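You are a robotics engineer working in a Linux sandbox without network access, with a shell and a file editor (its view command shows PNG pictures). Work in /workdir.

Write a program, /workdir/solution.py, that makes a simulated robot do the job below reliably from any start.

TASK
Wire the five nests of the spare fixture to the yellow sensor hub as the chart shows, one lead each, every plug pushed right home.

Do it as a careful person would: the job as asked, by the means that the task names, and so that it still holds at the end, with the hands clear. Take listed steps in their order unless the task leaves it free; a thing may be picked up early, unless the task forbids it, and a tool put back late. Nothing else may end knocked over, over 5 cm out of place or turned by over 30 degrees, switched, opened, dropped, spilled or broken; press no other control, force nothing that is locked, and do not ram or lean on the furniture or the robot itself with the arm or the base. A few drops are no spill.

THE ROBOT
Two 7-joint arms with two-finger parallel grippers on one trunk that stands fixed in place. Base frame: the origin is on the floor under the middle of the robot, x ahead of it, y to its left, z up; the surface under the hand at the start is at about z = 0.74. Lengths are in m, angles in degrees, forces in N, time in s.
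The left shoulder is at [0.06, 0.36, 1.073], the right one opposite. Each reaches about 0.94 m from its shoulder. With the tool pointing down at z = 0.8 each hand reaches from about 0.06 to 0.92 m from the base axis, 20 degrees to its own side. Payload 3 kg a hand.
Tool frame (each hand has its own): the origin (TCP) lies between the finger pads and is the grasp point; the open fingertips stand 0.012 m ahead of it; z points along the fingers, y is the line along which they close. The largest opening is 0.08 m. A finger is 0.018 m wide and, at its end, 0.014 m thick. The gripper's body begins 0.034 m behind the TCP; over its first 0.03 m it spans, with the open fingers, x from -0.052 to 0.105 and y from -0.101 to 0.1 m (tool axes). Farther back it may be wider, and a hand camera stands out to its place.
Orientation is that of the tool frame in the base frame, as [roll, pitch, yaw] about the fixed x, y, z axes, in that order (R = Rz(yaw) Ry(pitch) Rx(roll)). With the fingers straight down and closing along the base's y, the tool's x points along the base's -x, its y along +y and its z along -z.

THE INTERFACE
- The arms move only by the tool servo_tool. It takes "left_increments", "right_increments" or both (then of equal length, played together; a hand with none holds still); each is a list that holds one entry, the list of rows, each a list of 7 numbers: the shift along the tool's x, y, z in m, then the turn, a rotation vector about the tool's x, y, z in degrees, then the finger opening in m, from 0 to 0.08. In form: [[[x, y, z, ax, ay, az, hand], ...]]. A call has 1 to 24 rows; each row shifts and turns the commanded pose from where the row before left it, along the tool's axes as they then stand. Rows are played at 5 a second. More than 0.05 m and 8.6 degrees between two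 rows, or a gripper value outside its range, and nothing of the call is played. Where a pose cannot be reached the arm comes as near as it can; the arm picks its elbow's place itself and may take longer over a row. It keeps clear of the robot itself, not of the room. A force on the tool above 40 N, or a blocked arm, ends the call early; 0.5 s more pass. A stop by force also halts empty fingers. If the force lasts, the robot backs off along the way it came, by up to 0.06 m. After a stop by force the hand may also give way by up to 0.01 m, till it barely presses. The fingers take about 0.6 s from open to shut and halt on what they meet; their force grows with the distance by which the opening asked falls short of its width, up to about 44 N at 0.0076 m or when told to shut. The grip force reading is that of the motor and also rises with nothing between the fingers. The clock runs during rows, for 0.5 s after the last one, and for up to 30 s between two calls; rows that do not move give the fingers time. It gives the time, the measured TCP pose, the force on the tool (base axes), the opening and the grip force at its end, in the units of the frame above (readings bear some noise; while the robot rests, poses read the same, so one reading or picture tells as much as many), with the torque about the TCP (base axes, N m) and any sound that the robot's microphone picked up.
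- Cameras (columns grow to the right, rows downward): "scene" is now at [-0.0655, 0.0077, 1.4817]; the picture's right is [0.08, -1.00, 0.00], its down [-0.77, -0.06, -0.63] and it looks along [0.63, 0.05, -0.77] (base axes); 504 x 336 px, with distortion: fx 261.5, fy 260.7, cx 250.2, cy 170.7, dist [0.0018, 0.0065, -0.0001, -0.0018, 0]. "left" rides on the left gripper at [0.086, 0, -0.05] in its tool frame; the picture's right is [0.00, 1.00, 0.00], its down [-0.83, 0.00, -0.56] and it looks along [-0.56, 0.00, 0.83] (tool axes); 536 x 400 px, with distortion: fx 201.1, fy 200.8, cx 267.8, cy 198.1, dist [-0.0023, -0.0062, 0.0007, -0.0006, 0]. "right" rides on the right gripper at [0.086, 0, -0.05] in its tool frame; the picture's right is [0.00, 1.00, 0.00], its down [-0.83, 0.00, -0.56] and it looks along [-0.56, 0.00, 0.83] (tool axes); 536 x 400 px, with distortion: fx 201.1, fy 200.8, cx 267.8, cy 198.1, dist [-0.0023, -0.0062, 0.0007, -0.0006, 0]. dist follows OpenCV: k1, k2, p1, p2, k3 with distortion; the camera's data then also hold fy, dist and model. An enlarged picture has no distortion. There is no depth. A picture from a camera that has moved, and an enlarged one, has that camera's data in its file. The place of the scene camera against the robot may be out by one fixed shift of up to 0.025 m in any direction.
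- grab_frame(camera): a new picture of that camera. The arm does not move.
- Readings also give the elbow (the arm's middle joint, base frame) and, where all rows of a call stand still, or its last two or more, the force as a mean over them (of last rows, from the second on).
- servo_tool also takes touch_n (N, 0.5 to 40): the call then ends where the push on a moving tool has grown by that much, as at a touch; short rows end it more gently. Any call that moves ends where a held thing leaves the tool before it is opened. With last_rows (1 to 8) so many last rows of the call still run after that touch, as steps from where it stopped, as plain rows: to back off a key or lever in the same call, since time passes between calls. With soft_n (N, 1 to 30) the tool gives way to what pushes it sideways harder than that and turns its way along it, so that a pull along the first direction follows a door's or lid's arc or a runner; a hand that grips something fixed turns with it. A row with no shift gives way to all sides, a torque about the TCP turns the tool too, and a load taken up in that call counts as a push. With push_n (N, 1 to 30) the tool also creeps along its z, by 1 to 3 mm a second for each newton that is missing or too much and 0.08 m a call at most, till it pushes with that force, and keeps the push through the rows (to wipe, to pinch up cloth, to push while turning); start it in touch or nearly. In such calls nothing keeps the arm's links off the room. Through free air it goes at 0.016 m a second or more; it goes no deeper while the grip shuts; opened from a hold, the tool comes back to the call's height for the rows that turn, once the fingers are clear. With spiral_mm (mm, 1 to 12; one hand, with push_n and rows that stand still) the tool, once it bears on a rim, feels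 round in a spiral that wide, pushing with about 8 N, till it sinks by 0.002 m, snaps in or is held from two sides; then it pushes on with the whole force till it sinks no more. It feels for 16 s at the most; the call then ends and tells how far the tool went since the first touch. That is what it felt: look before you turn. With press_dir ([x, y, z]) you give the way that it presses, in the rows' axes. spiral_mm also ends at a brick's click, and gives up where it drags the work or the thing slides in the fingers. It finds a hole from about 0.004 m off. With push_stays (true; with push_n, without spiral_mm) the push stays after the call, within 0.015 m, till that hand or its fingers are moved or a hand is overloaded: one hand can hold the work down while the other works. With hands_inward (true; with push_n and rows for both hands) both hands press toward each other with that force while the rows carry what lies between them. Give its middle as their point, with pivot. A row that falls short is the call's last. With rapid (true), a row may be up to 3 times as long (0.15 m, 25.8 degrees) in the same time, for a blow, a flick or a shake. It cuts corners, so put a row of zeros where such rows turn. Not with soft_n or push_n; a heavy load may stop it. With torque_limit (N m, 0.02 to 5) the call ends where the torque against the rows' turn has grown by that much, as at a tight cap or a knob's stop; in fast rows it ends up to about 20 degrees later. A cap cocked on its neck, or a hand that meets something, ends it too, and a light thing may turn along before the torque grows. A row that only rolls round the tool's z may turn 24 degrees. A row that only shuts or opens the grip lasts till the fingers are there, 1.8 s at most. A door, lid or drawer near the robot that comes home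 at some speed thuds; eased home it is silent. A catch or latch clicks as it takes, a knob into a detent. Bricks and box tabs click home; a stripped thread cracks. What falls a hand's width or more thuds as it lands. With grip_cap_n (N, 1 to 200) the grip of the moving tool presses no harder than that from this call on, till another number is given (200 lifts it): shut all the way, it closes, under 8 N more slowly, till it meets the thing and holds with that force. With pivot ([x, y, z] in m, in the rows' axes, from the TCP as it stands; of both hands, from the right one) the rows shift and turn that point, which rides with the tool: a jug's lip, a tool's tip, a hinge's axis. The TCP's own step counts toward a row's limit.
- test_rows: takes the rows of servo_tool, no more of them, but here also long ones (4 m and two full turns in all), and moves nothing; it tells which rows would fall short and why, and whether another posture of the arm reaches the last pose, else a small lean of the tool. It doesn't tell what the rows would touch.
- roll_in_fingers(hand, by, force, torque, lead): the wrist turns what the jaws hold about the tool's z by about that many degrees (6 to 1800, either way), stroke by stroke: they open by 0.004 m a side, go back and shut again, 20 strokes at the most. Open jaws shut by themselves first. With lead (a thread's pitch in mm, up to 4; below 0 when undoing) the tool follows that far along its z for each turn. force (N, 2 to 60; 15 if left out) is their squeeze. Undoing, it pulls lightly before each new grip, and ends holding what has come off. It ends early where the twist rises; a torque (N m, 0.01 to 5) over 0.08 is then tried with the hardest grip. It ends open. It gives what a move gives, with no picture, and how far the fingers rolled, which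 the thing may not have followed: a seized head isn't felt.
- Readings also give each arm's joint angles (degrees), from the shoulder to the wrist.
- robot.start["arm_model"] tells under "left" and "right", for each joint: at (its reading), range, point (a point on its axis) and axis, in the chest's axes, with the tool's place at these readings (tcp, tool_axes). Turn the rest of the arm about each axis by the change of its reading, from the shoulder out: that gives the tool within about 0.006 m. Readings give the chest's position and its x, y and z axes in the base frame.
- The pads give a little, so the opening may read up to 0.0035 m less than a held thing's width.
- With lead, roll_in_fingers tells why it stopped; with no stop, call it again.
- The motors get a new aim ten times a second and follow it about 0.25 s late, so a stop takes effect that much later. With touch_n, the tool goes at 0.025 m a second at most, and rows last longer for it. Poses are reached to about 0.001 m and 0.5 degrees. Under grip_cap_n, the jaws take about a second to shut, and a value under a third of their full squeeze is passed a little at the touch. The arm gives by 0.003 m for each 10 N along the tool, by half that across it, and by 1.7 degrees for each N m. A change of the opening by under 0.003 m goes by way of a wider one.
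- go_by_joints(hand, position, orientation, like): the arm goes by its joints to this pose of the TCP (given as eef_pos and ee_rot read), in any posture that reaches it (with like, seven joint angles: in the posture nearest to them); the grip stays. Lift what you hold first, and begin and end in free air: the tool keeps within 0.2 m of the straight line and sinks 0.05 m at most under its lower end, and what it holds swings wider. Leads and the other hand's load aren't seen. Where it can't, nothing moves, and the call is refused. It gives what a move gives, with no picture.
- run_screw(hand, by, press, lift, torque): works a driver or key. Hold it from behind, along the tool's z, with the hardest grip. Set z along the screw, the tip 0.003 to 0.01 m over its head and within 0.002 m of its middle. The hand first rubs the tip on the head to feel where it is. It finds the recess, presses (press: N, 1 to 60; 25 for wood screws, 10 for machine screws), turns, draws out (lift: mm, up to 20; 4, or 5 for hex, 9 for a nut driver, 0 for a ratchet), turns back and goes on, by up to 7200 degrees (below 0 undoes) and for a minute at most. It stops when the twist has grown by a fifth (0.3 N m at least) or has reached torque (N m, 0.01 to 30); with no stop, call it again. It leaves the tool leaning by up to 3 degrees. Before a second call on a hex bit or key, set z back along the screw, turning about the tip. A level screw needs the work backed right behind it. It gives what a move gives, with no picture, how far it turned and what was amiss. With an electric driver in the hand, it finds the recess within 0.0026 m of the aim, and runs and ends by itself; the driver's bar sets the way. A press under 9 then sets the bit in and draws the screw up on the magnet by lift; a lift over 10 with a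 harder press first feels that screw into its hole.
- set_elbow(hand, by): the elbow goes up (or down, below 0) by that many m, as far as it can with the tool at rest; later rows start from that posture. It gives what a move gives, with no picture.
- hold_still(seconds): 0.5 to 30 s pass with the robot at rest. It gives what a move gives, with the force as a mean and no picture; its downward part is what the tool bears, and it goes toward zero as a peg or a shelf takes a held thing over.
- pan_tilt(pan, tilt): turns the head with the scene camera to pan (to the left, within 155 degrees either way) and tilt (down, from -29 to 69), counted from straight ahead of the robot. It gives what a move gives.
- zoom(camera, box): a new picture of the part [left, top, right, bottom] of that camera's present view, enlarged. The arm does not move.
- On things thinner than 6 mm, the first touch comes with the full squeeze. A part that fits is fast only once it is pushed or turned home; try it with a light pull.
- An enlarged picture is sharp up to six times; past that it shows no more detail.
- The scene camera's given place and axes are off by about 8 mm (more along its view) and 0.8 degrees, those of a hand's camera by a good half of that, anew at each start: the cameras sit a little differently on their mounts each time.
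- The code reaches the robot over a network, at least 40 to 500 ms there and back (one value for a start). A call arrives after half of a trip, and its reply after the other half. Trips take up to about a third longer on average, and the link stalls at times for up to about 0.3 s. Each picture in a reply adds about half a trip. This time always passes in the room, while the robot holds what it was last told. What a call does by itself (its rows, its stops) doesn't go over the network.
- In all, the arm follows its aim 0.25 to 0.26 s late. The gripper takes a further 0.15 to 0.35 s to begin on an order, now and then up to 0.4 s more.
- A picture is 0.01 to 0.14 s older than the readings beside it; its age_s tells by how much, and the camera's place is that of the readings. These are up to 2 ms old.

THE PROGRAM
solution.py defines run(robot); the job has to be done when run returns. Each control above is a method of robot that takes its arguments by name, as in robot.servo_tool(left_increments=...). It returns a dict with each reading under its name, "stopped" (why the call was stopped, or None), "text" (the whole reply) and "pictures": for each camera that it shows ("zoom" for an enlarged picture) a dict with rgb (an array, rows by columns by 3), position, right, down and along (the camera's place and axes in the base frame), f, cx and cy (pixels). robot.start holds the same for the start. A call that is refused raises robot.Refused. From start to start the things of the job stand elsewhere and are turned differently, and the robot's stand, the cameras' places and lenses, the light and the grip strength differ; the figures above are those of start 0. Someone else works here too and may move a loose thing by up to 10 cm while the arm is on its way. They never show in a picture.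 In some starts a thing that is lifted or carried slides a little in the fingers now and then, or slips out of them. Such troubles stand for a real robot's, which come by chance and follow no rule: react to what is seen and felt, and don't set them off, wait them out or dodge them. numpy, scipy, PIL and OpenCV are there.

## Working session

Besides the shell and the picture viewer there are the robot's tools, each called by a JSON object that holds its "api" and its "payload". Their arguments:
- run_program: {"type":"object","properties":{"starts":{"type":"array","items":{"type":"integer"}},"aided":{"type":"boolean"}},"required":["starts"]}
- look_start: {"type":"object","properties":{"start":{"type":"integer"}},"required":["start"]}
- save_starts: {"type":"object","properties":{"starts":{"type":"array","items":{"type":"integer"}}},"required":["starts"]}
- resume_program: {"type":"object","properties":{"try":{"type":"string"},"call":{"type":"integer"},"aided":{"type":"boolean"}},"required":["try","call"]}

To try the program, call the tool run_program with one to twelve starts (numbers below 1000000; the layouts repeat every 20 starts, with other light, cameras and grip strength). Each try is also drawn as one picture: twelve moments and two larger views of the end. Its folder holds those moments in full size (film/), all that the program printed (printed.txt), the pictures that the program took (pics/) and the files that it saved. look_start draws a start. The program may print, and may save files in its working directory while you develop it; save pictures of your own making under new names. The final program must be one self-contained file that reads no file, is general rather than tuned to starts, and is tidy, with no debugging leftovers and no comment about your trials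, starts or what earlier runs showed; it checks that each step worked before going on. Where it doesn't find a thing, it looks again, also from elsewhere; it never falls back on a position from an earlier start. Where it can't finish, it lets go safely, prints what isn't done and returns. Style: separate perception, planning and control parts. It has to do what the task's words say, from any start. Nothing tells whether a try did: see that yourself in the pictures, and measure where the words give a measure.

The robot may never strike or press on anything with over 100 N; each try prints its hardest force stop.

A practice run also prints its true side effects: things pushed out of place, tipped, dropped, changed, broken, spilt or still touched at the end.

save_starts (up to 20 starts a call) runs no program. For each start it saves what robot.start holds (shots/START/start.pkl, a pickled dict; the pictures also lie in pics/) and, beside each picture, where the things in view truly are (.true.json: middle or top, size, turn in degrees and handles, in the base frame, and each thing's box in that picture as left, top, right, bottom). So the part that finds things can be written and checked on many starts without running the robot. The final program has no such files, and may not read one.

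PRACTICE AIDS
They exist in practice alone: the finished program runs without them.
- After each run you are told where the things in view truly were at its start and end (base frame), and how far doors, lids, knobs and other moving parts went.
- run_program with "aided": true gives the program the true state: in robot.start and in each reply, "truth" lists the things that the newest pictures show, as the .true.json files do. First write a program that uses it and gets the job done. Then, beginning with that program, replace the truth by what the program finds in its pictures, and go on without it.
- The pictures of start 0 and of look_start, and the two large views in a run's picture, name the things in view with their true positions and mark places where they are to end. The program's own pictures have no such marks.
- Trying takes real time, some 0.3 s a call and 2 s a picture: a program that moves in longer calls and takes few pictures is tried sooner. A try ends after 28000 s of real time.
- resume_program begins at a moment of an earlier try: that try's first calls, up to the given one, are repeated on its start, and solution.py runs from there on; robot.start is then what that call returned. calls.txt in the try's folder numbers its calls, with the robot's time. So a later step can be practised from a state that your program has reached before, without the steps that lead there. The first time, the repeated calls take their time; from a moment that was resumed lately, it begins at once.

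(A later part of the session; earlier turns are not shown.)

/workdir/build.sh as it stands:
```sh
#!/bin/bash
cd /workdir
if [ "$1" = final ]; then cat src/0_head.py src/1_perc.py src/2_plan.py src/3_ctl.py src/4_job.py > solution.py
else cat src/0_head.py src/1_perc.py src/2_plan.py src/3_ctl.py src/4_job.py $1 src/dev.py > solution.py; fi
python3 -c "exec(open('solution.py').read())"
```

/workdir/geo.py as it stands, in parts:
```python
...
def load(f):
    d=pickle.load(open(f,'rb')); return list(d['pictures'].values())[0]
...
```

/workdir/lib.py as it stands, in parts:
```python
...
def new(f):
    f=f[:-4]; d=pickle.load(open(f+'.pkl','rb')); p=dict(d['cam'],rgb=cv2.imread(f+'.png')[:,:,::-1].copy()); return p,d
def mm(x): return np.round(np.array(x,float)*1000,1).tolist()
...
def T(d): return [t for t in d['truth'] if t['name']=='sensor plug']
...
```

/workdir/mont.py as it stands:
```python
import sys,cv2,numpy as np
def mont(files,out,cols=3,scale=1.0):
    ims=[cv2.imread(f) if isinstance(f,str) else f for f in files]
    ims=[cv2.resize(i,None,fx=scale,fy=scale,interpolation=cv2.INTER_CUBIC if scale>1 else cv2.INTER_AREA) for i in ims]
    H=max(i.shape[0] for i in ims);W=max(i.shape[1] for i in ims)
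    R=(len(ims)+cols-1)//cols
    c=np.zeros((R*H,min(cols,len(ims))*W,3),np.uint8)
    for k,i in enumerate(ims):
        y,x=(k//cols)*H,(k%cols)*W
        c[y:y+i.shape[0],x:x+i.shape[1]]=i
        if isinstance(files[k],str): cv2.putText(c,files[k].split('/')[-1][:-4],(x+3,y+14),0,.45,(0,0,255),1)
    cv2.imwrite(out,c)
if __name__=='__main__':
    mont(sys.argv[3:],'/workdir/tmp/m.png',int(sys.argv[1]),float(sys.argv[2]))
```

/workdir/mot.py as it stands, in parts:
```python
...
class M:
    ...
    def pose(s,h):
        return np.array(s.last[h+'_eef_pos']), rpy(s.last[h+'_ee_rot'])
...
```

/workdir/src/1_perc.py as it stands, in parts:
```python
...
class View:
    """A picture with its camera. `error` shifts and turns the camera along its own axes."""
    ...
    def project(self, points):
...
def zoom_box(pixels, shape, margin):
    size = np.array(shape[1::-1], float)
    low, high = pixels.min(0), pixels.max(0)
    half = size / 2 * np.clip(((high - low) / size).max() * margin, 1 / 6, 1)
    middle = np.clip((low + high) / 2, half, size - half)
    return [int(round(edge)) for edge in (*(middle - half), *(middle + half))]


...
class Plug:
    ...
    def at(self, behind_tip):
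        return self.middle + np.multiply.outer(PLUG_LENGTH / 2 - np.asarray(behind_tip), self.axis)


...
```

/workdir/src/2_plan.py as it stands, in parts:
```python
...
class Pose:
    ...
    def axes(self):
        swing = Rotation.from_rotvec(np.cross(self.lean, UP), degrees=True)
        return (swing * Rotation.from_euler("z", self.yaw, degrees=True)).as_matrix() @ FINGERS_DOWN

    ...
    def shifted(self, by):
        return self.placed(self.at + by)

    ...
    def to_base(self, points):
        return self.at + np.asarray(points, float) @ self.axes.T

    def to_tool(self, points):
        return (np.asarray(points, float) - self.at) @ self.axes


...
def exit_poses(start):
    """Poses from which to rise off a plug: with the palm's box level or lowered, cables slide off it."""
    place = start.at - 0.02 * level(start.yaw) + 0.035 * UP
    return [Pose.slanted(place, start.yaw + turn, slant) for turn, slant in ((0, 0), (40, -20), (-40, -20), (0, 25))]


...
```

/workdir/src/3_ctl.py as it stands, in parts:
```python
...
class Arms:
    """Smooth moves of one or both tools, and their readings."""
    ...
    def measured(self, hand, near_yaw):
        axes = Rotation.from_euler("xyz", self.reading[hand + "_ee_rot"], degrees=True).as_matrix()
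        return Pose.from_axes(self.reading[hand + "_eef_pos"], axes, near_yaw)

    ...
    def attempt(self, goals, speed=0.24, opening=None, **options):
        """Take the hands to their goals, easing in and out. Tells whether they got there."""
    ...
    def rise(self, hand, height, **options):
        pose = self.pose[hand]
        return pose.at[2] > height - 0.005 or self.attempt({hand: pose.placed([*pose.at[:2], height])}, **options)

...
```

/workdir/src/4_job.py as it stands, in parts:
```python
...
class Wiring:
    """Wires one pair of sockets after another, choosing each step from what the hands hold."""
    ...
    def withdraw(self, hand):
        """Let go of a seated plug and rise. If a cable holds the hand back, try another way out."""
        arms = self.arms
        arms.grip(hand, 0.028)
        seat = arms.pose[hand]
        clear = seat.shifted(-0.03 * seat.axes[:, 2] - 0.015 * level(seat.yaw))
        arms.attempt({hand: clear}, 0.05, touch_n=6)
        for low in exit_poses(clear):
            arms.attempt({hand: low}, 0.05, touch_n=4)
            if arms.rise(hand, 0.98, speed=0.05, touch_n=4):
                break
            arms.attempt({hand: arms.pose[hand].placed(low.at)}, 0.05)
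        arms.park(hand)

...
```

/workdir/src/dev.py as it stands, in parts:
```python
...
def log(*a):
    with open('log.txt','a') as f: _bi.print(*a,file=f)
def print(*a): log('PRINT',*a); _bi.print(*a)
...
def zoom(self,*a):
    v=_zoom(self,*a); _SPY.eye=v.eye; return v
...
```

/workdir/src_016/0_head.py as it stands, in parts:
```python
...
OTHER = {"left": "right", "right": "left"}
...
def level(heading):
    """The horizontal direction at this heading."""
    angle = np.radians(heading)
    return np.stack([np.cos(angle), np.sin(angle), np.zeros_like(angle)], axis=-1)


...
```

```bash
cd /workdir; cat src/dev.py; cat src/x2.py; cat t11.py; cat show.sh; cat lib.py | head -60; ls runs | tail -30
```

```text
# ---- development wrapper (not part of the solution)
import sys as _sys, pickle as _pickle, traceback as _tb, os as _os, builtins as _bi
def log(*a):
    with open('log.txt','a') as f: _bi.print(*a,file=f)
def print(*a): log('PRINT',*a); _bi.print(*a)
def mm(x): return np.round(np.array(x,float)*1000,1).tolist()
_SPY=None
class Spy:
    def __init__(s,r): s._r=r; s.start=r.start; s.Refused=r.Refused; s.n=0; s.truth=None; s.state=None; s.last=''; _os.makedirs('p',exist_ok=True)
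    def __getattr__(s,name):
        def call(**kw):
            f=_sys._getframe(1); tags=[]
            while f and f.f_code.co_name not in('run',): 
                if f.f_code.co_name[0]!='<': tags.append(f.f_code.co_name)
                f=f.f_back
            tag='/'.join(t for t in tags[::-1] if t not in('play','move','attempt','join','next_step','frame','zoom','around','wire_all','main'))
            try: r=getattr(s._r,name)(**kw)
            except Exception as e: log('REFUSED',name,tag,e); raise
            s.n+=1
            if name in('zoom','grab_frame'):
                p=list(r['pictures'].values())[0]; s.truth=r.get('truth')
                fn=f"p/{s.n:04d}_{tag.replace('/','-')[-40:]}_{kw.get('camera')}"; s.last=fn[2:6]
                cv2.imwrite(fn+'.png',p['rgb'][:,:,::-1])
                _pickle.dump(dict(cam={k:v for k,v in p.items() if k!='rgb'},truth=s.truth,state=s.state),open(fn+'.pkl','wb'))
                return r
            s.state={k:v for k,v in r.items() if k not in('pictures','text','truth')}
            hs=[h for h in HANDS if h+'_increments' in kw or kw.get('hand')==h]
            opt={k:v for k,v in kw.items() if 'increments' not in k and k not in('press_dir','position','orientation','like')}
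            if 'time_s' in r and name!='hold_still':
                log(f"#{s.n} t{r['time_s']} {tag} {name if name!='servo_tool' else ''}{opt or ''}",*[f"{h[0].upper()}{len(kw.get(h+'_increments',[[]])[0])} {[int(round(v*1000)) for v in r[h+'_eef_pos']]} F{[round(v) for v in r[h+'_wrist_force']]} g{r[h+'_finger_gap']*1000:.1f} J{[int(v) for v in r[h+'_joint angles']]}".replace(', ',',') for h in hs])
            for l in r['text'].split('\n'):
                if not l.startswith(('time_s','left_','right_','chest','head pan','left joints','right joints')): log('   TEXT',l.replace('the force on the tool changed by as much as was asked; the commanded pose now lies on the row\'s line, as far along as the tool got','touch'))
            return r
        return call
def true_plugs(): return [t for t in _SPY.truth or [] if t['name']=='sensor plug']
def _err(q):
    T=true_plugs()
    if not T: return ''
    t=min(T,key=lambda t:np.linalg.norm(t['centre']-q.at(.028))); return f"err{mm(q.at(.028)-t['centre'])}"
def _hook(name,after):
    f=globals()[name]
    def g(*a,**k):
        r=f(*a,**k); after(r,*a); return r
    globals()[name]=g
_hook('find_lying_plugs',lambda r,v,around,reach:log(' LYING',_SPY.last,len(r),'of',len([t for t in true_plugs() if (abs(np.array(t['centre'])-around)[:2]<reach).all() and t['centre'][2]<.76]),[f"{[int(x) for x in mm(q.middle[:2])]} h{heading_of(q.axis):.0f} {_err(q)}" for q in r]))
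_hook('find_hanging_plug',lambda r,v,around,reach,slack:log(' HANG',_SPY.last,r and f"{mm(r.middle)} {_err(r)} ax{np.round(r.axis[:2],2).tolist()}"+(f" exp{mm(around)}" if slack<5 else ''),'' if r else [(t['centre'],t['tilt']) for t in true_plugs() if np.linalg.norm(t['centre']-around)<.15]))
def _held(r,views,*a):
    st=_SPY.state; out=''
    h=min(HANDS,key=lambda h:np.linalg.norm(np.array(st[h+'_eef_pos'])-_SPY.eye))
    R=Rotation.from_euler('xyz',st[h+'_ee_rot'],degrees=True).as_matrix(); o=np.array(st[h+'_eef_pos'])
    if true_plugs():
        t=min(true_plugs(),key=lambda t:np.linalg.norm(t['centre']-o)); out=f"true {mm((t['centre']-o)@R)} tilt {t['tilt']}"
    log(' HELD',_SPY.last,h,r and f"{mm(r.at(.028))} slant {slant_of(r):.1f} tilt {np.degrees(np.arccos(-(R@r.axis)[2])):.0f}",out)
_hook('find_held_plug',_held)
def _cal(r,*a):
    log(' CAL',r and (mm(r[0][[2,7]]),{h:(mm(e[:3]),np.degrees(e[3:]).round(2).tolist()) for h,e in r[1].items()}),[len(s[2]) for s in a[0]])
    if r: _pickle.dump(r,open('cal.pkl','wb'))
_hook('locate_sockets',_cal)
_hook('read_chart',lambda r,*a:log(' CHART',_SPY.last,r))
_hook('survey',lambda r,*a:(log(' BENCH',mm(r[0].chart_foot),mm(a[1].errors['scene'][:3])),_pickle.dump((r[0].sockets,r[0].chart_foot,a[1].errors),open('bench.pkl','wb'))))
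_zoom=Cameras.zoom
def zoom(self,*a):
    v=_zoom(self,*a); _SPY.eye=v.eye; return v
Cameras.zoom=zoom
main=run
def run(robot):
    global _SPY
    _SPY=Spy(robot)
    try: main(_SPY)
    except Exception: log(_tb.format_exc()); _bi.print(_tb.format_exc()[-300:])
    log('END',_SPY.state and _SPY.state['time_s'])
_hook('find_cable',lambda r,*a:log(' CABLE',_SPY.last,len(r),mm(a[1]),r and (mm(np.min([x[0] for x in r],0)),mm(np.max([x[0] for x in r],0)))))
_hook('plug_is_home',lambda r,v,m:log(' HOME',_SPY.last,r,[int(x) for x in mm(m[:2])],[t['centre'][2] for t in true_plugs() if np.linalg.norm((t['centre']-m)[:2])<.01]))

_init=Wiring.__init__
def _i(self,*a):
    _init(self,*a); self.pairs=[p for p in self.pairs if p[0]==3]; self.MAX_TROUBLES=3
    if self.bench.hub[0]<.45 or self.bench.hub[0]>.55:
        for hand,v in self.table_views(True).items(): find_lying_plugs(*v)
Wiring.__init__=_i
_sc=study_chart
def study_chart(arms,cameras,m):
    r=_sc(arms,cameras,m)
    if m[0]<.53 or m[0]>.63:
        global product
        old=product
        product=lambda *a,**k: old(*a,**k) if k or a[0][0]!='scene' else old(HANDS[int(m[1]<-.03):],a[1])
        try: q=_sc(arms,cameras,m); log('BYHAND',q[0]==r[0],mm(q[1]-r[1]))
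        except Trouble: log('BYHAND failed')
        product=old; arms.park(*HANDS)
    return r
from lib import *
pts=[]
for f in sorted(glob.glob('runs/01[5-9]_start*/p/*in_fingers*png')):
    d=pickle.load(open(f[:-4]+'.pkl','rb')); st=d['state']
    for h in HANDS:
        if not .012<st[h+'_finger_gap']<.016: continue
        R=Rotation.from_euler('xyz',st[h+'_ee_rot'],degrees=True).as_matrix(); o=np.array(st[h+'_eef_pos'])
        for l in d['truth'] or []:
            if l['name']=='sensor lead':
                for c in l['corners']:
                    q=(np.array(c)-o)@R*1000
                    if -130<q[2]<-35 and abs(q[1])<50 and q[0]>-80: pts.append((*q,f[5:8]=='017', 'catch' in f))
pts=np.array(pts); print(len(pts))
P=pts[np.argsort(pts[:,2])[::-1]]
print(' '.join(f"({x:.0f},{y:.0f},{z:.0f}){'n' if n else ''}{'c' if c else ''}" for x,y,z,n,c in P))
#!/bin/bash
# show.sh RUN FROM TO : compact log between two call numbers
awk -v a=$2 -v b=$3 '/^#/{n=substr($1,2)+0} n>=a&&n<=b' runs/$1/log.txt | sed -e 's/; the commanded pose is now the measured one//' -e "s/'//g" | cut -c1-${4:-190}
import pickle,glob,time,sys
exec(''.join(open(f'/workdir/src/{n}.py').read() for n in('0_head','1_perc','2_plan')))
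def old(f):
    d=pickle.load(open(f,'rb')); return list(d['pictures'].values())[0],d
def new(f):
    f=f[:-4]; d=pickle.load(open(f+'.pkl','rb')); p=dict(d['cam'],rgb=cv2.imread(f+'.png')[:,:,::-1].copy()); return p,d
def mm(x): return np.round(np.array(x,float)*1000,1).tolist()
np.set_printoptions(suppress=True,linewidth=170,precision=4)
def T(d): return [t for t in d['truth'] if t['name']=='sensor plug']
def tc(q): return q.at(.028)
def in_tool(p,st,h):
    R=Rotation.from_euler('xyz',st[h+'_ee_rot'],degrees=True).as_matrix(); o=np.array(st[h+'_eef_pos'])
    return dict(p,position=(p['position']-o)@R,**{k:p[k]@R for k in('right','down','along')}),R,o
def draw(v,plugs,cols=((0,0,255),(0,255,0),(255,0,0)),im=None):
    im=v.rgb[:,:,::-1].copy() if im is None else im
    for q,c in zip(plugs,cols):
        for u in v.project(plug_outline(q,v.eye)[0]): cv2.circle(im,tuple(np.round(u*16).astype(int).tolist()),20,c,-1,cv2.LINE_AA,4)
    return im
from mont import mont
004_start0
005_start0
006_start0
007_start0
007_start4
007_start8
008_start0
009_start0
010_start0
011_start0
012_start0
013_start0
014_start0
015_start0
016_start0
016_start13
016_start4
016_start8
017_start1
017_start10
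017_start13
017_start14
017_start16
017_start2
017_start3
017_start5
017_start6
017_start7
017_start8
017_start9
```

```bash
cd /workdir; cat > t11.py <<'E'
from lib import *
import sys
for f in sorted(glob.glob(f'runs/{sys.argv[1]}_start*/p/*in_fingers*png')):
    d=pickle.load(open(f[:-4]+'.pkl','rb')); st=d['state']
    h=f[:-4].split('_')[-1]
    out=[]
    if not .012<st[h+'_finger_gap']<.016: continue
    R=Rotation.from_euler('xyz',st[h+'_ee_rot'],degrees=True).as_matrix(); o=np.array(st[h+'_eef_pos'])
    for l in d['truth'] or []:
        if l['name']=='sensor lead':
            for c in l['corners']:
                q=(np.array(c)-o)@R*1000
                if -150<q[2]<-20 and abs(q[1])<70 and q[0]>-100: out.append(tuple(int(round(x)) for x in q))
    print(f[9:].split('/')[0],f.split('/')[-1][:4],'catch' if 'catch' in f else 'plug',h[0],out)
E
python3 t11.py 017 | cut -c1-150
```

```text
start1 0095 catch l [(-23, -4, -47), (-21, -2, -42)]
start1 0117 catch r [(-17, -1, -28)]
start1 0126 plug r [(-17, 1, -27), (-25, -10, -55)]
start1 0129 plug r [(-16, 1, -28), (-25, -10, -55)]
start1 0148 plug l []
start1 0151 plug l []
start10 0087 catch l [(706, -26, -67), (726, -17, -79), (624, 44, -42), (645, 53, -54), (-43, -32, -98)]
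start10 0131 catch r []
start10 0140 plug r []
start10 0143 plug r []
start10 0178 plug r []
start10 0201 catch l [(742, 24, -22), (764, 33, -34), (-50, -26, -97)]
start10 0208 plug r []
start10 0211 plug r []
start10 0232 plug l []
start10 0235 plug l []
start13 0075 catch l [(578, -37, -27), (599, -31, -41)]
start13 0097 catch r []
start13 0106 plug r []
start13 0109 plug r []
start13 0130 plug l [(-25, -9, -77)]
start13 0133 plug l [(-26, -5, -78)]
start14 0076 catch r [(-47, -30, -93), (640, 46, -69), (617, 48, -57), (711, 32, -105), (689, 32, -93)]
start14 0104 catch l [(-87, -60, -146)]
start14 0111 plug r [(-29, -18, -50)]
start14 0114 plug r [(-13, -1, -22)]
start14 0133 plug l []
start14 0136 plug l []
start16 0089 catch r [(-13, -2, -22), (726, 29, -123), (756, 5, -134), (759, -24, -130), (738, -24, -115)]
start16 0121 catch l [(-37, -26, -100), (-37, -26, -100)]
start16 0128 plug r []
start16 0131 plug r []
start16 0150 plug l []
start16 0153 plug l []
start2 0095 catch l [(649, 30, -145), (-63, -34, -85), (-45, -27, -61)]
start2 0117 catch r [(-15, -2, -27), (-15, -2, -27)]
start2 0126 plug r []
start2 0129 plug r []
start2 0148 plug l []
start2 0151 plug l []
start3 0074 catch r [(-12, -1, -22), (-99, -61, -144), (-99, -61, -144), (613, 44, -54), (592, 35, -40)]
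start3 0096 catch l [(-44, -29, -94), (-44, -29, -94)]
start3 0103 plug r []
start3 0106 plug r []
start3 0125 plug l []
start3 0128 plug l []
start5 0075 catch r [(-47, -31, -91), (743, 24, -132), (765, 4, -140), (789, -60, -139)]
start5 0097 catch l [(-83, -60, -148)]
start5 0104 plug r [(-27, -17, -49)]
start5 0107 plug r []
start5 0126 plug l []
start5 0129 plug l []
start6 0088 catch r []
start6 0110 catch l [(-39, -25, -88), (-24, -12, -51)]
start6 0117 plug r [(-24, -7, -55)]
start6 0120 plug r [(-24, -8, -60)]
start6 0161 catch r [(-52, -27, -63), (648, 46, -117), (669, 36, -130)]
start6 0170 plug r [(-8, 0, -21)]
start6 0173 plug r [(-7, 1, -21)]
start6 0192 plug l []
start6 0195 plug l []
start7 0087 catch r [(-27, -16, -57), (-17, -2, -25)]
start7 0115 catch l [(-86, -62, -147)]
start7 0122 plug r [(-28, -18, -50)]
start7 0125 plug r []
start7 0144 plug l []
start7 0147 plug l []
start8 0074 catch r [(-47, -31, -92), (-14, -1, -22)]
start8 0102 catch l [(-84, -63, -145)]
start8 0109 plug r [(-32, -21, -53)]
start8 0112 plug r [(-14, -1, -21)]
start8 0131 plug l []
start8 0134 plug l []
start9 0074 catch l [(662, -53, -40), (639, -58, -27), (650, 39, -60), (-44, -30, -96)]
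start9 0096 catch r [(-15, -2, -26)]
start9 0105 plug r []
start9 0108 plug r [(-28, -19, -66)]
start9 0127 plug l []
start9 0130 plug l []
```

```bash
cd /workdir; grep -n "withdraw" runs/017_start6/log.txt | head -40 | cut -c1-220; echo; for s in runs/017_*; do echo $s $(grep -A1 "withdraw" $s/log.txt | grep -c "touch$") ; done
```

```text
89:#130 t241.2 plug_in/withdraw/grip  R3 [525,-82,801] F[-1,0,0] g27.9 J[16,38,11,104,6,66,-156]
90:#131 t242.9 plug_in/withdraw {'touch_n': 6} R8 [532,-82,800] F[0,1,1] g28.2 J[15,39,11,103,5,66,-156]
92:#133 t245.6 plug_in/withdraw {'touch_n': 4} R16 [534,-82,803] F[-1,-1,3] g27.8 J[16,37,11,104,5,64,-156]
94:#135 t251.9 plug_in/withdraw/rise {'touch_n': 4} R18 [534,-82,890] F[-1,0,-1] g27.8 J[14,28,13,105,5,72,-155]
95:#136 t257.1 plug_in/withdraw/rise {'touch_n': 4} R18 [533,-83,979] F[0,-1,-1] g28.0 J[13,21,14,102,7,82,-154]
96:#137 t258.3 plug_in/withdraw/park/rise  R3 [532,-82,1030] F[0,1,0] g28.1 J[12,18,15,99,7,88,-153]
98:#138 t264.3 plug_in/withdraw/park  R24 [449,-502,1098] F[0,0,-1] g80.1 J[-12,-24,-6,139,-2,64,-107]
134:#183 t362.6 plug_in/withdraw/grip  R3 [516,-83,802] F[-1,0,0] g28.3 J[-19,50,51,108,-27,65,-134]
135:#184 t365.2 plug_in/withdraw {'touch_n': 6} R8 [546,-83,823] F[0,-1,0] g28.3 J[-18,51,51,102,-26,70,-135]
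136:#185 t368.0 plug_in/withdraw {'touch_n': 4} R9 [565,-84,858] F[0,0,0] g28.3 J[-20,35,50,119,-40,43,-124]
137:#186 t374.8 plug_in/withdraw/rise {'touch_n': 4} R24 [564,-83,974] F[0,1,1] g28.3 J[-31,23,63,118,-26,53,-133]
138:#187 t375.9 plug_in/withdraw/park/rise  R3 [564,-82,1024] F[0,-1,0] g28.3 J[-36,18,69,116,-20,58,-137]
139:#188 t381.0 plug_in/withdraw/park  R22 [447,-500,1094] F[0,0,0] g80.1 J[-65,-33,40,139,22,68,-129]
152:#205 t406.6 plug_in/withdraw/grip  L3 [433,74,802] F[1,0,0] g27.7 J[-30,41,63,142,-108,47,118]
153:#206 t409.3 plug_in/withdraw {'touch_n': 6} L8 [404,75,824] F[0,0,0] g27.7 J[-36,40,71,147,-104,49,118]
154:#207 t412.1 plug_in/withdraw {'touch_n': 4} L9 [384,74,858] F[1,-1,0] g27.7 J[-46,48,81,144,-68,52,86]
155:#208 t418.8 plug_in/withdraw/rise {'touch_n': 4} L24 [387,74,975] F[0,0,-1] g27.7 J[-59,49,103,142,-53,65,79]
156:#209 t420.0 plug_in/withdraw/park/rise  L3 [386,76,1025] F[0,0,-1] g27.7 J[-62,51,111,140,-49,72,78]
157:#210 t425.0 plug_in/withdraw/park  L22 [452,501,1094] F[0,-1,0] g79.8 J[-107,82,120,133,-61,106,-58]
158:#211 t430.0 plug_in/withdraw/park go_by_joints{'hand': 'left'} L0 [450,500,1100] F[0,0,1] g79.8 J[-6,-25,-11,139,-5,65,-105]

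runs/017_start1 0
runs/017_start10 0
runs/017_start13 0
runs/017_start14 0
runs/017_start16 0
runs/017_start2 0
runs/017_start3 0
runs/017_start5 0
runs/017_start6 2
runs/017_start7 0
runs/017_start8 0
runs/017_start9 0
```

```bash
cd /workdir; ls runs/017_start6/ runs/017_start6/film; sed -n 60,100p runs/017_start6/log.txt | cut -c1-200; ls runs/017_start6/p | grep png | sed -n 30,60p
```

```text
runs/017_start6/:
bench.pkl
cal.pkl
calls.txt
film
film.png
log.txt
p
pics
printed.txt
solution.py

runs/017_start6/film:
00_0s.png
01_24s.png
02_51s.png
03_68s.png
04_92s.png
05_120s.png
06_157s.png
07_197s.png
08_246s.png
09_299s.png
10_375s.png
11_443s.png
#90 t176.7 hand_over  L21 [482,432,1210] F[0,0,0] g13.8 J[48,-63,-55,138,-9,57,-151] R21 [484,173,1210] F[0,-1,-1] g14.1 J[33,1,18,115,19,16,-119]
#91 t181.7 hand_over  L22 [434,280,1076] F[0,0,0] g13.8 J[53,-58,-66,161,30,42,-104] R22 [508,334,1440] F[0,0,0] g14.2 J[46,31,17,52,-30,29,-157]
#92 t183.2 hand_over/grip  L3 [434,280,1076] F[-1,0,1] g25.9 J[53,-58,-66,161,30,42,-104]
#94 t187.1 hand_over/grip  L3 [434,280,1076] F[0,1,1] g80.0 J[53,-58,-66,161,30,42,-104]
#96 t190.9 catch  L11 [429,402,1109] F[1,0,1] g80.0 J[37,-38,-49,138,2,77,-83]
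 HANG 0098 [427.1, 271.8, 1050.3] err[0.3, -17.2, -3.7] ax[0.12, -0.04] exp[432.2, 279.5, 1055.5] 
#99 t194.5 catch  L5 [436,346,1078] F[0,0,1] g80.0 J[40,-35,-47,144,6,68,-81]
 HANG 0101 [426.9, 288.5, 1053.3] err[0.0, -0.4, -0.6] ax[0.13, 0.1] 
 HANG 0103 [426.7, 288.5, 1053.5] err[-0.1, -0.4, -0.5] ax[0.13, 0.1] 
 HANG 0105 [426.8, 288.6, 1053.5] err[-0.0, -0.3, -0.5] ax[0.13, 0.1] 
#106 t200.9 catch  L8 [447,291,1063] F[1,0,-1] g80.0 J[44,-30,-42,144,8,63,-76]
#107 t203.9 catch  L8 [426,288,1064] F[0,0,0] g32.4 J[43,-34,-40,148,6,63,-74]
#108 t205.4 catch/grip  L3 [426,288,1064] F[0,0,0] g13.8 J[43,-34,-40,148,6,63,-74]
 HELD 0110 left [6.4, 0.5, 10.4] slant 25.8 tilt 10 true [4.7, 0.2, 10.8] tilt 11
#112 t211.4 carry  L14 [482,432,1180] F[0,0,-1] g13.8 J[26,-29,-34,127,-2,76,-43] R14 [482,170,1180] F[0,0,-1] g14.1 J[27,7,23,102,10,45,-161]
#113 t214.9 carry  L15 [412,108,1070] F[0,0,0] g13.8 J[25,-24,11,146,-1,50,37] R15 [527,-84,1074] F[1,1,0] g14.1 J[16,4,13,111,3,73,-152]
#114 t216.5 carry  L5 [411,107,958] F[1,0,0] g13.8 J[22,-13,15,154,-7,28,43] R5 [527,-86,964] F[0,-1,0] g14.1 J[14,21,13,104,7,80,-155]
#115 t217.5 plug_in  R2 [527,-85,944] F[-1,0,1] g14.1 J[14,22,13,105,7,78,-155]
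#118 t220.2 plug_in  R5 [525,-82,873] F[-1,0,0] g14.1 J[16,29,11,107,7,70,-156]
 HELD 0120 right [-1.0, 0.7, 13.1] slant 29.7 tilt 1 true [-1.2, 0.3, 12.7] tilt 5
#121 t224.0 plug_in/push_home  R8 [524,-82,827] F[1,-1,0] g14.1 J[16,34,11,106,7,66,-157]
#123 t226.7 plug_in/push_home {'touch_n': 4} R5 [525,-81,817] F[0,0,0] g14.1 J[16,35,11,106,7,65,-157]
#124 t231.6 plug_in/push_home/press {'push_n': 20, 'spiral_mm': 4} R8 [524,-82,801] F[0,0,1] g14.1 J[16,38,11,105,6,65,-156]
   TEXT the right tool went since the first touch: [-0.0005, -0.0012, -0.0114]
   TEXT heard: snap
   TEXT stopped in row 8 (right hand): it sank and bears again, or is held from two sides; the commanded pose is now the measured one
#126 t234.5 plug_in/push_home {'touch_n': 3.5} R11 [524,-82,801] F[0,0,-1] g14.1 J[16,37,11,105,6,65,-156]
   TEXT stopped in row 6 (right hand): touch
#128 t237.7 plug_in/push_home/press {'push_n': 18} R8 [525,-82,800] F[-5,-4,21] g14.1 J[16,38,11,104,6,66,-156]
#130 t241.2 plug_in/withdraw/grip  R3 [525,-82,801] F[-1,0,0] g27.9 J[16,38,11,104,6,66,-156]
#131 t242.9 plug_in/withdraw {'touch_n': 6} R8 [532,-82,800] F[0,1,1] g28.2 J[15,39,11,103,5,66,-156]
   TEXT stopped in row 4 (right hand): touch
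#133 t245.6 plug_in/withdraw {'touch_n': 4} R16 [534,-82,803] F[-1,-1,3] g27.8 J[16,37,11,104,5,64,-156]
   TEXT stopped in row 5 (right hand): touch
#135 t251.9 plug_in/withdraw/rise {'touch_n': 4} R18 [534,-82,890] F[-1,0,-1] g27.8 J[14,28,13,105,5,72,-155]
#136 t257.1 plug_in/withdraw/rise {'touch_n': 4} R18 [533,-83,979] F[0,-1,-1] g28.0 J[13,21,14,102,7,82,-154]
#137 t258.3 plug_in/withdraw/park/rise  R3 [532,-82,1030] F[0,1,0] g28.1 J[12,18,15,99,7,88,-153]
   TEXT heard: pop
#138 t264.3 plug_in/withdraw/park  R24 [449,-502,1098] F[0,0,-1] g80.1 J[-12,-24,-6,139,-2,64,-107]
PRINT nest 4 to hub B: the plug was pulled out again
#140 t266.3 hold_up/park  R2 [450,-500,1099] F[0,0,0] g80.1 J[-12,-25,-6,140,-2,64,-106]
0120_plug_in-in_fingers_right.png
0149_catch_right.png
0152_catch-steady_plug_right.png
0154_catch-steady_plug_right.png
0156_catch-steady_plug_right.png
0161_catch-in_fingers_right.png
0170_plug_in-in_fingers_right.png
0173_plug_in-in_fingers_right.png
0192_plug_in-in_fingers_left.png
0195_plug_in-in_fingers_left.png
0215_inspect_left.png
0216_inspect_left.png
```

View /workdir/runs/017_start6/film/08_246s.png

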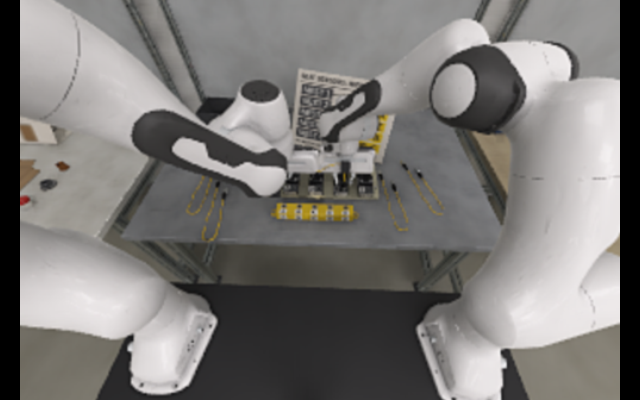

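View /workdir/runs/017_start6/p/0120_plug_in-in_fingers_right.png

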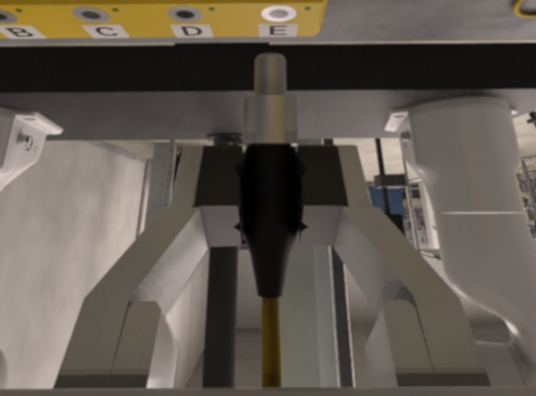

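```bash
cd /workdir; sed -n 126,133p runs/017_start6/calls.txt | cut -c1-120; head -30 src/x1.py
```

```text
126 234.5 s servo_tool
127 235.6 s hold_still
128 237.7 s servo_tool
129 238.8 s hold_still
130 241.2 s servo_tool
131 242.9 s servo_tool
132 244.0 s hold_still
133 245.6 s servo_tool

def run(robot):
    spy=Spy(robot); A=Arms(spy)
    nests=[np.array([.5189,y,.7742]) for y in(.1965,.1032,.010,-.0831,-.1761)]
    hubs=dict(zip('ABCDE',[np.array([.4339,y,.7742]) for y in(.1282,.0741,.02,-.0341,-.0881)]))
    def plugs(cam,box=None):
        spy.grab_frame(camera=cam) if box is None else spy.zoom(camera=cam,box=box)
        return true_plugs(spy)
    def park(h): return Pose([.45,SIDE[h]*.5,1.1])
    def hanging(h,near):
        out=[]
        for k in range(2):
            t=min(plugs(h),key=lambda t:np.linalg.norm(t['centre']-near)); out.append(t['centre']); log('HANG',t['centre'],t['tilt'])
        return np.mean(out,0)
    def catch(h,near,heading):
        P=Pose(near,heading,32); back=-level(heading); side=P.axes[:,1]*SIDE[h]
        A.move({h:P.shifted(back*.11)},opening={h:.08}); A.rest(4)
        c=hanging(h,near)
        P=Pose(c+[0,0,.010]-P.axes[:,2]*.003,heading,32)
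        A.move({h:P.shifted(back*.06+side*.024)},speed=.1); A.rest(3)
        c=hanging(h,near); plugs(h,[168,170,368,320])
        P=Pose(c+[0,0,.010]-P.axes[:,2]*.003,heading,32)
        A.move({h:P.shifted(side*.024)},speed=.05)
        A.move({h:P},speed=.025,opening={h:.032}); plugs(h)
        A.grip(h,0); plugs(h,[178,215,358,350])
    def inhand(h):
        A.rest(); t=min(plugs(h,[168,210,368,360]),key=lambda t:np.linalg.norm(t['centre']-A.place(h)))
        c=(t['centre']-A.place(h))@A.axes(h); log('INHAND',h,mm(c),t['tilt'],A.pose[h].angles); return c,t['tilt']
    A.move({h:park(h) for h in HANDS})
    for n,x,a,at in[(3,'E','right',(.626,-.396)),(2,'A','left',(.656,.313)),(4,'B','left',(.604,.398)),(1,'D','right',(.727,-.17))]:
```

```bash
cd /workdir; cat > src/x3.py <<'E'

def corners(spy,A,h):
    out=[]
    P=A.measured(h,A.pose[h].yaw)
    for l in spy.truth or []:
        if l['name']=='sensor lead':
            q=P.to_tool(np.array(l['corners']))*1000
            if np.linalg.norm(q,axis=1).min()<100: out.append(np.round(q).astype(int).tolist())
    log('CORN',out)
def shoot(robot,A,h):
    o=OTHER[h]
    for cam in('scene',o):
        v=View(robot.grab_frame(camera=cam)['pictures'][cam])
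        px=v.project(A.pose[h].to_base([[-.03,0,-.06]])[0]+np.array(list(product((-1,1),repeat=3)))*.06)
        robot.zoom(camera=cam,box=zoom_box(px,v.rgb.shape,1))
    corners(robot,A,h)
def run(robot):
    robot.start=robot.hold_still(seconds=.5)
    A=Arms(robot); A.opening={'left':0,'right':.028}; A.pose['right']=A.measured('right',180)
    shoot(robot,A,'right')
    seat=A.pose['right']
    clear = seat.shifted(-0.03 * seat.axes[:, 2] - 0.015 * level(seat.yaw))
    A.attempt({'right':clear},.05,touch_n=6); shoot(robot,A,'right')
    for z in(.86,.92,.98):
        A.rise('right',z,speed=.05,touch_n=5); shoot(robot,A,'right')
    A.rise('right',1.05,speed=.05,touch_n=4); shoot(robot,A,'right')
E
./build.sh src/x3.py
```

```text
(no output)
```

{"api": "resume_program", "payload": {"try": "017_start6", "call": 130, "aided": true}}

```text
start 6: the program ran to its end; ended at 262 s after 32 calls; force stops 0; side effects: sw lead a is still touched; sw lead is still touched; picture: runs/018_start6/film.png
truly, at the start (base frame, m): sensor lead middle [0.509, 0.463, 0.743]; sensor plug middle [0.668, 0.476, 0.747], turned -91.0 degrees; sensor plug middle [0.608, 0.441, 0.747], turned -91.0 degrees; sensor lead middle [0.402, 0.38, 0.743]; sensor plug middle [0.559, 0.407, 0.747], turned -86.0 degrees; sensor plug middle [0.502, 0.366, 0.747], turned -86.0 degrees; sensor lead middle [0.507, 0.281, 0.743]; sensor plug middle [0.643, 0.341, 0.747], turned -57.0 degrees; sensor plug middle [0.614, 0.291, 0.747], turned -57.0 degrees; sensor lead middle [0.465, -0.272, 0.743]; sensor plug middle [0.62, -0.236, 0.747], turned -82.0 degrees; sensor plug middle [0.566, -0.28, 0.747], turned -82.0 degrees; sensor lead middle [0.535, -0.401, 0.743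]; sensor plug middle [0.683, -0.341, 0.747], turned -73.0 degrees; sensor plug middle [0.636, -0.393, 0.747], turned -73.0 degrees; wiring chart middle [0.845, -0.077, 0.873], turned -107.0 degrees
truly, at the end (base frame, m): sensor lead middle [0.509, 0.463, 0.743]; sensor plug middle [0.668, 0.476, 0.747], turned -91.0 degrees; sensor plug middle [0.608, 0.441, 0.747], turned -91.0 degrees; sensor lead middle [0.402, 0.38, 0.743]; sensor plug middle [0.559, 0.407, 0.747], turned -86.0 degrees; sensor plug middle [0.502, 0.366, 0.747], turned -86.0 degrees; sensor lead middle [0.495, -0.023, 0.965]; sensor plug middle [0.408, 0.107, 0.947], turned -79.0 degrees; sensor plug middle [0.518, -0.082, 0.79], turned 168.0 degrees; sensor lead middle [0.465, -0.272, 0.743]; sensor plug middle [0.62, -0.236, 0.747], turned -82.0 degrees; sensor plug middle [0.566, -0.28, 0.747], turned -82.0 degrees; sensor lead middle [0.535, -0.401, 0.743]; sensor plug middle [0.683, -0.341, 0.747], turned -73.0 degrees; sensor plug middle [0.636, -0.393, 0.747], turned -73.0 degrees; wiring chart middle [0.845, -0.077, 0.873], turned -107.0 degrees
```

```bash
cd /workdir; cut -c1-700 runs/018_start6/log.txt; ls runs/018_start6/p/*png | wc -l; python3 mont.py 3 0.9 $(ls runs/018_start6/p/*png | awk 'NR%2==0' | sed -n '1,2p;3,4p;9,10p;11,12p' | head -6)
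```

```text
CORN [[[-183, -188, -95], [-16, 0, -11], [-24, -12, -65], [-184, -187, -99]]]
#6 t244.3  {'touch_n': 6} R8 [532,-83,800] F[-1,0,1] g27.9 J[15,39,11,103,5,66,-156]
   TEXT stopped in row 4 (right hand): touch
CORN [[[-188, -189, -94], [-22, -1, -8], [-22, -9, -64], [-190, -188, -99]]]
#12 t249.6 rise {'touch_n': 5} R13 [532,-82,860] F[0,0,-1] g27.9 J[14,32,12,104,6,71,-156]
CORN [[[-158, -189, -42], [8, -1, 44], [0, -4, -12], [-160, -188, -47]]]
#17 t253.8 rise {'touch_n': 5} R13 [532,-82,920] F[-1,0,-2] g27.9 J[13,27,14,103,6,78,-155]
CORN [[[-128, -189, 10], [38, -2, 94], [13, -4, 21], [-129, -188, 4]]]
#22 t258.1 rise {'touch_n': 5} R13 [533,-83,980] F[-1,0,0] g28.0 J[13,22,14,100,7,85,-154]
CORN [[[-98, -191, 62], [51, 6, 89], [3, -11, -2], [-98, -191, 62]]]
#27 t261.0 rise {'touch_n': 4} R15 [532,-83,1004] F[-1,1,-3] g28.0 J[12,21,15,98,7,88,-154]
   TEXT stopped in row 8 (right hand): touch
CORN [[[-85, -191, 82], [82, -4, 166], [6, -9, 11], [-85, -191, 82]]]
END 262.0
24
```

View /workdir/tmp/m.png

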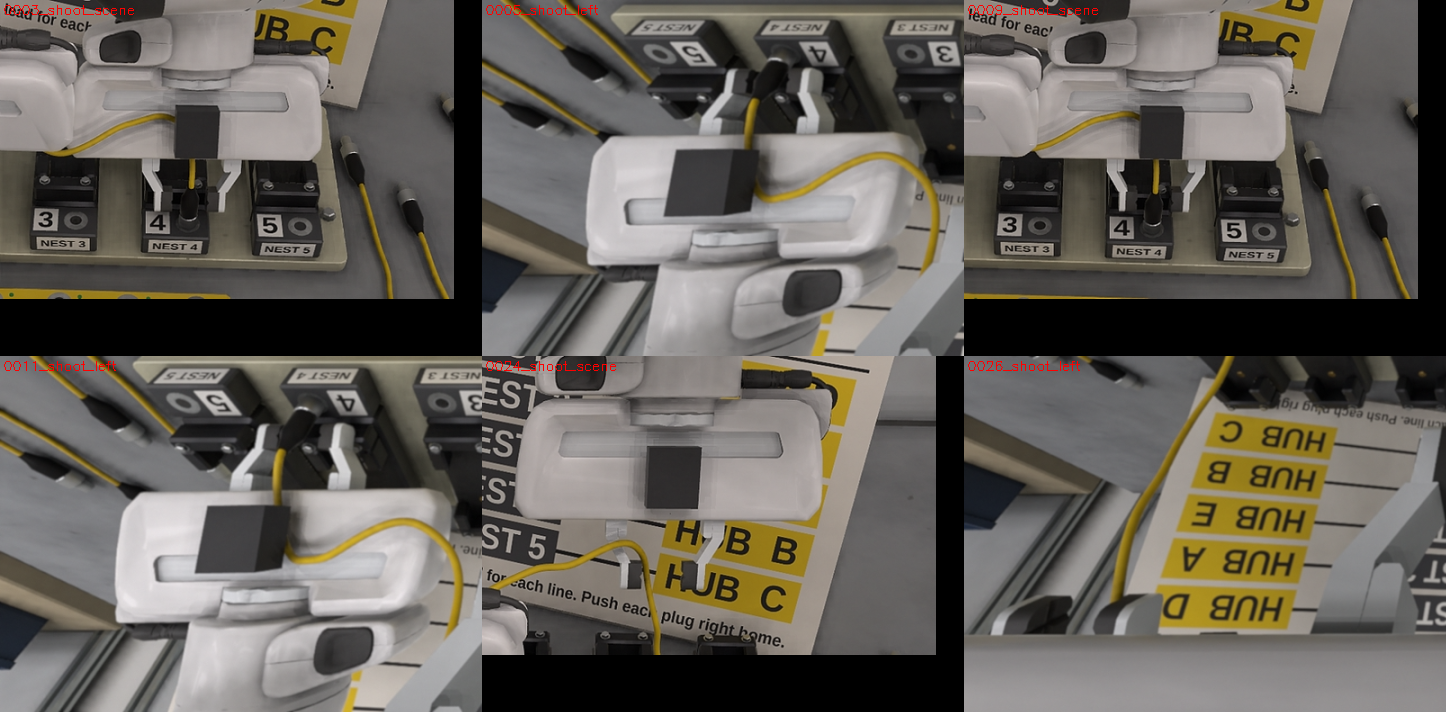

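```bash
cd /workdir; python3 - <<'E'
p='src/4_job.py'; s=open(p).read()
s=s.replace("""        arms.attempt({hand: clear}, 0.05, touch_n=6)
        for low in exit_poses(clear):
            arms.attempt({hand: low}, 0.05, touch_n=4)
            if arms.rise(hand, 0.98, speed=0.05, touch_n=4):
                break
""","""        if not arms.attempt({hand: clear}, 0.05, touch_n=6):
            arms.rise(hand, seat.at[2] + 0.06, speed=0.05, touch_n=6)
        for low in exit_poses(clear):
            arms.attempt({hand: low}, 0.05, touch_n=4)
            if arms.rise(hand, 1.05, speed=0.05, touch_n=4):
                break
""")
open(p,'w').write(s)
E
cat > src/x3.py <<'E'

def run(robot):
    robot.start=robot.hold_still(seconds=.5)
    A=Arms(robot); A.opening={'left':0,'right':.028}; A.pose['right']=A.measured('right',180)
    W=Wiring(A,None,None,[]); W.withdraw('right')
E
./build.sh src/x3.py; grep -n -B12 -A8 "caught fast" runs/017_start1/log.txt | cut -c1-220
```

```text
24- LYING 0042 1 of 1 ['[749, -268] h15 err[-5.3, -1.7, -0.0]']
25-#43 t92.2 pick/take_plug/close_on_table  R5 [757,-267,815] F[0,0,0] g30.4 J[9,45,-4,90,15,42,-175]
26-#44 t93.8 pick/take_plug/close_on_table  R4 [758,-266,777] F[0,0,0] g30.4 J[9,49,-3,88,15,40,-175]
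27-#46 t97.4 pick/take_plug/close_on_table {'touch_n': 3} R8 [758,-268,761] F[-1,-1,0] g30.4 J[8,51,-2,88,15,38,-176]
28-#47 t99.2 pick/take_plug/close_on_table {'touch_n': 3} R7 [758,-268,756] F[0,0,1] g30.4 J[9,52,-3,88,17,38,-176]
29-   TEXT stopped in row 5 (right hand): touch
30-#50 t102.8 pick/take_plug/close_on_table  R2 [758,-268,757] F[-1,0,0] g30.4 J[9,52,-3,88,17,38,-176]
31-#51 t104.6 pick/take_plug/close_on_table/grip  R3 [758,-276,756] F[-1,-14,0] g13.8 J[9,52,-4,88,16,38,-177]
32-#52 t106.0 pick/lift {'touch_n': 5} R11 [758,-277,756] F[0,-2,0] g13.7 J[9,52,-3,88,16,38,-177]
33-   TEXT stopped in row 3 (right hand): touch
34-#54 t108.5 pick/lift  R3 [758,-267,778] F[0,-1,0] g13.7 J[9,49,-3,89,16,40,-176]
35-#55 t110.3 pick/lift/grip  R3 [758,-268,778] F[0,1,0] g29.4 J[9,49,-3,89,16,40,-176]
36:PRINT nest 4 to hub B: the lead is caught fast
37-#57 t114.6 pick/park/rise  R11 [758,-268,1029] F[0,0,0] g29.4 J[10,28,-5,85,11,64,-170]
38-#58 t119.5 pick/park  L20 [450,500,1100] F[0,0,0] g79.7 J[2,-26,-19,139,-9,65,-101] R20 [450,-501,1099] F[-1,0,0] g79.9 J[0,-25,-17,139,-8,65,-103]
39- LYING 0060 5 of 6 ['[715, 265] h-15 err[0.9, 1.1, -0.1]', '[644, 427] h-22 err[-3.8, -2.1, 0.0]', '[714, 438] h-22 err[-2.6, -0.4, -0.1]', '[637, 253] h-33 err[0.8, -0.7, -1.0]', '[645, 428] h-19 err[-2.9, -0.7, -0.1
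40- LYING 0060 4 of 4 ['[773, -265] h15 err[15.5, 1.6, -1.0]', '[723, -316] h16 err[15.7, 0.6, -1.0]', '[718, -376] h-29 err[16.2, 0.5, -1.1]', '[789, -373] h-30 err[18.8, -0.3, -1.0]']
41-#61 t127.1 pick/take_plug  R16 [784,-372,1021] F[0,1,0] g79.9 J[5,35,-9,75,5,70,-153]
42-#62 t129.6 pick/take_plug  R8 [784,-370,851] F[0,-1,1] g79.9 J[5,46,-8,82,8,52,-154]
43- LYING 0064 1 of 1 ['[770, -374] h-29 err[-1.0, -0.6, -1.1]']
44-#65 t133.1 pick/take_plug/close_on_table  R2 [764,-371,812] F[0,0,-1] g28.0 J[5,46,-7,88,7,45,-156]
```

{"api": "resume_program", "payload": {"try": "017_start6", "call": 130, "aided": false}}

```text
start 6: the program ran to its end; ended at 269 s after 9 calls; force stops 0; side effects: sw lead a is still touched; sw lead is still touched; picture: runs/019_start6/film.png
truly, at the start (base frame, m): sensor lead middle [0.509, 0.463, 0.743]; sensor plug middle [0.668, 0.476, 0.747], turned -91.0 degrees; sensor plug middle [0.608, 0.441, 0.747], turned -91.0 degrees; sensor lead middle [0.402, 0.38, 0.743]; sensor plug middle [0.559, 0.407, 0.747], turned -86.0 degrees; sensor plug middle [0.502, 0.366, 0.747], turned -86.0 degrees; sensor lead middle [0.507, 0.281, 0.743]; sensor plug middle [0.643, 0.341, 0.747], turned -57.0 degrees; sensor plug middle [0.614, 0.291, 0.747], turned -57.0 degrees; sensor lead middle [0.465, -0.272, 0.743]; sensor plug middle [0.62, -0.236, 0.747], turned -82.0 degrees; sensor plug middle [0.566, -0.28, 0.747], turned -82.0 degrees; sensor lead middle [0.535, -0.401, 0.743]; sensor plug middle [0.683, -0.341, 0.747], turned -73.0 degrees; sensor plug middle [0.636, -0.393, 0.747], turned -73.0 degrees; wiring chart middle [0.845, -0.077, 0.873], turned -107.0 degrees
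truly, at the end (base frame, m): sensor lead middle [0.509, 0.463, 0.743]; sensor plug middle [0.668, 0.476, 0.747], turned -91.0 degrees; sensor plug middle [0.608, 0.441, 0.747], turned -91.0 degrees; sensor lead middle [0.402, 0.38, 0.743]; sensor plug middle [0.559, 0.407, 0.747], turned -86.0 degrees; sensor plug middle [0.502, 0.366, 0.747], turned -86.0 degrees; sensor lead middle [0.494, 0.017, 0.927]; sensor plug middle [0.408, 0.107, 0.947], turned -79.0 degrees; sensor plug middle [0.518, -0.082, 0.79], turned 168.0 degrees; sensor lead middle [0.465, -0.272, 0.743]; sensor plug middle [0.62, -0.236, 0.747], turned -82.0 degrees; sensor plug middle [0.566, -0.28, 0.747], turned -82.0 degrees; sensor lead middle [0.535, -0.401, 0.743]; sensor plug middle [0.683, -0.341, 0.747], turned -73.0 degrees; sensor plug middle [0.636, -0.393, 0.747], turned -73.0 degrees
```

```bash
cd /workdir; cut -c1-200 runs/019_start6/log.txt | head -20; python3 mont.py 2 1.3 runs/017_start1/p/0042*png runs/017_start1/p/0064*png; python3 - <<'E'
from lib import *
s,foot,err=pickle.load(open('runs/017_start1/bench.pkl','rb')); print(mm(s[[0,4,5,9]]),mm(foot))
p,d=new(glob.glob('runs/017_start1/p/0042*png')[0]); print([(t['centre'],t.get('turn'),t.get('yaw')) for t in T(d)]); print([t for t in d['truth'] if t['name'] not in('sensor plug','sensor lead')])
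E
```

```text
#2 t243.4 withdraw/grip  R3 [525,-82,801] F[1,0,0] g27.9 J[16,38,11,104,6,66,-156]
#3 t245.0 withdraw {'touch_n': 6} R8 [532,-83,799] F[-1,0,0] g27.9 J[15,39,11,103,5,66,-156]
   TEXT stopped in row 4 (right hand): touch
#5 t249.9 withdraw/rise {'touch_n': 6} R13 [530,-82,861] F[-1,0,0] g27.9 J[14,32,13,104,6,71,-156]
#6 t252.8 withdraw {'touch_n': 4} R9 [574,-83,862] F[-1,0,0] g27.9 J[19,24,9,119,-5,36,-148]
#7 t258.4 withdraw/rise {'touch_n': 4} R19 [575,-81,956] F[0,0,0] g27.9 J[17,14,11,117,-3,48,-149]
#8 t264.0 withdraw/rise {'touch_n': 4} R19 [575,-82,1050] F[0,0,0] g27.9 J[16,7,11,112,-1,60,-150]
#9 t268.9 withdraw/park  R22 [448,-500,1100] F[0,0,0] g79.7 J[-8,-25,-10,139,-4,65,-105]
END 268.9
[[567.7, 146.5, 773.9], [567.4, -226.4, 773.4], [482.5, 78.5, 773.7], [482.4, -138.0, 773.7]] [[877.8, 340.7, 740.0], [779.7, -91.1, 740.0]]
[([0.718, 0.438, 0.747], None, -114.0), ([0.649, 0.429, 0.747], None, -114.0), ([0.712, 0.374, 0.747], None, -74.0), ([0.669, 0.318, 0.747], None, -68.0), ([0.716, 0.264, 0.747], None, -106.0), ([0.637, 0.254, 0.748], None, -123.0), ([0.756, -0.266, 0.747], None, -73.0), ([0.709, -0.318, 0.747], None, -73.0), ([0.773, -0.374, 0.747], None, -119.0), ([0.703, -0.377, 0.748], None, -119.0)]
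[{'name': 'wiring chart', 'centre': [0.912, 0.091, 0.873], 'size': [0.42, 0.193, 0.265], 'yaw': -104.0, 'tilt': 0, 'foot_top_z': [0.74, 1.005]}]
```

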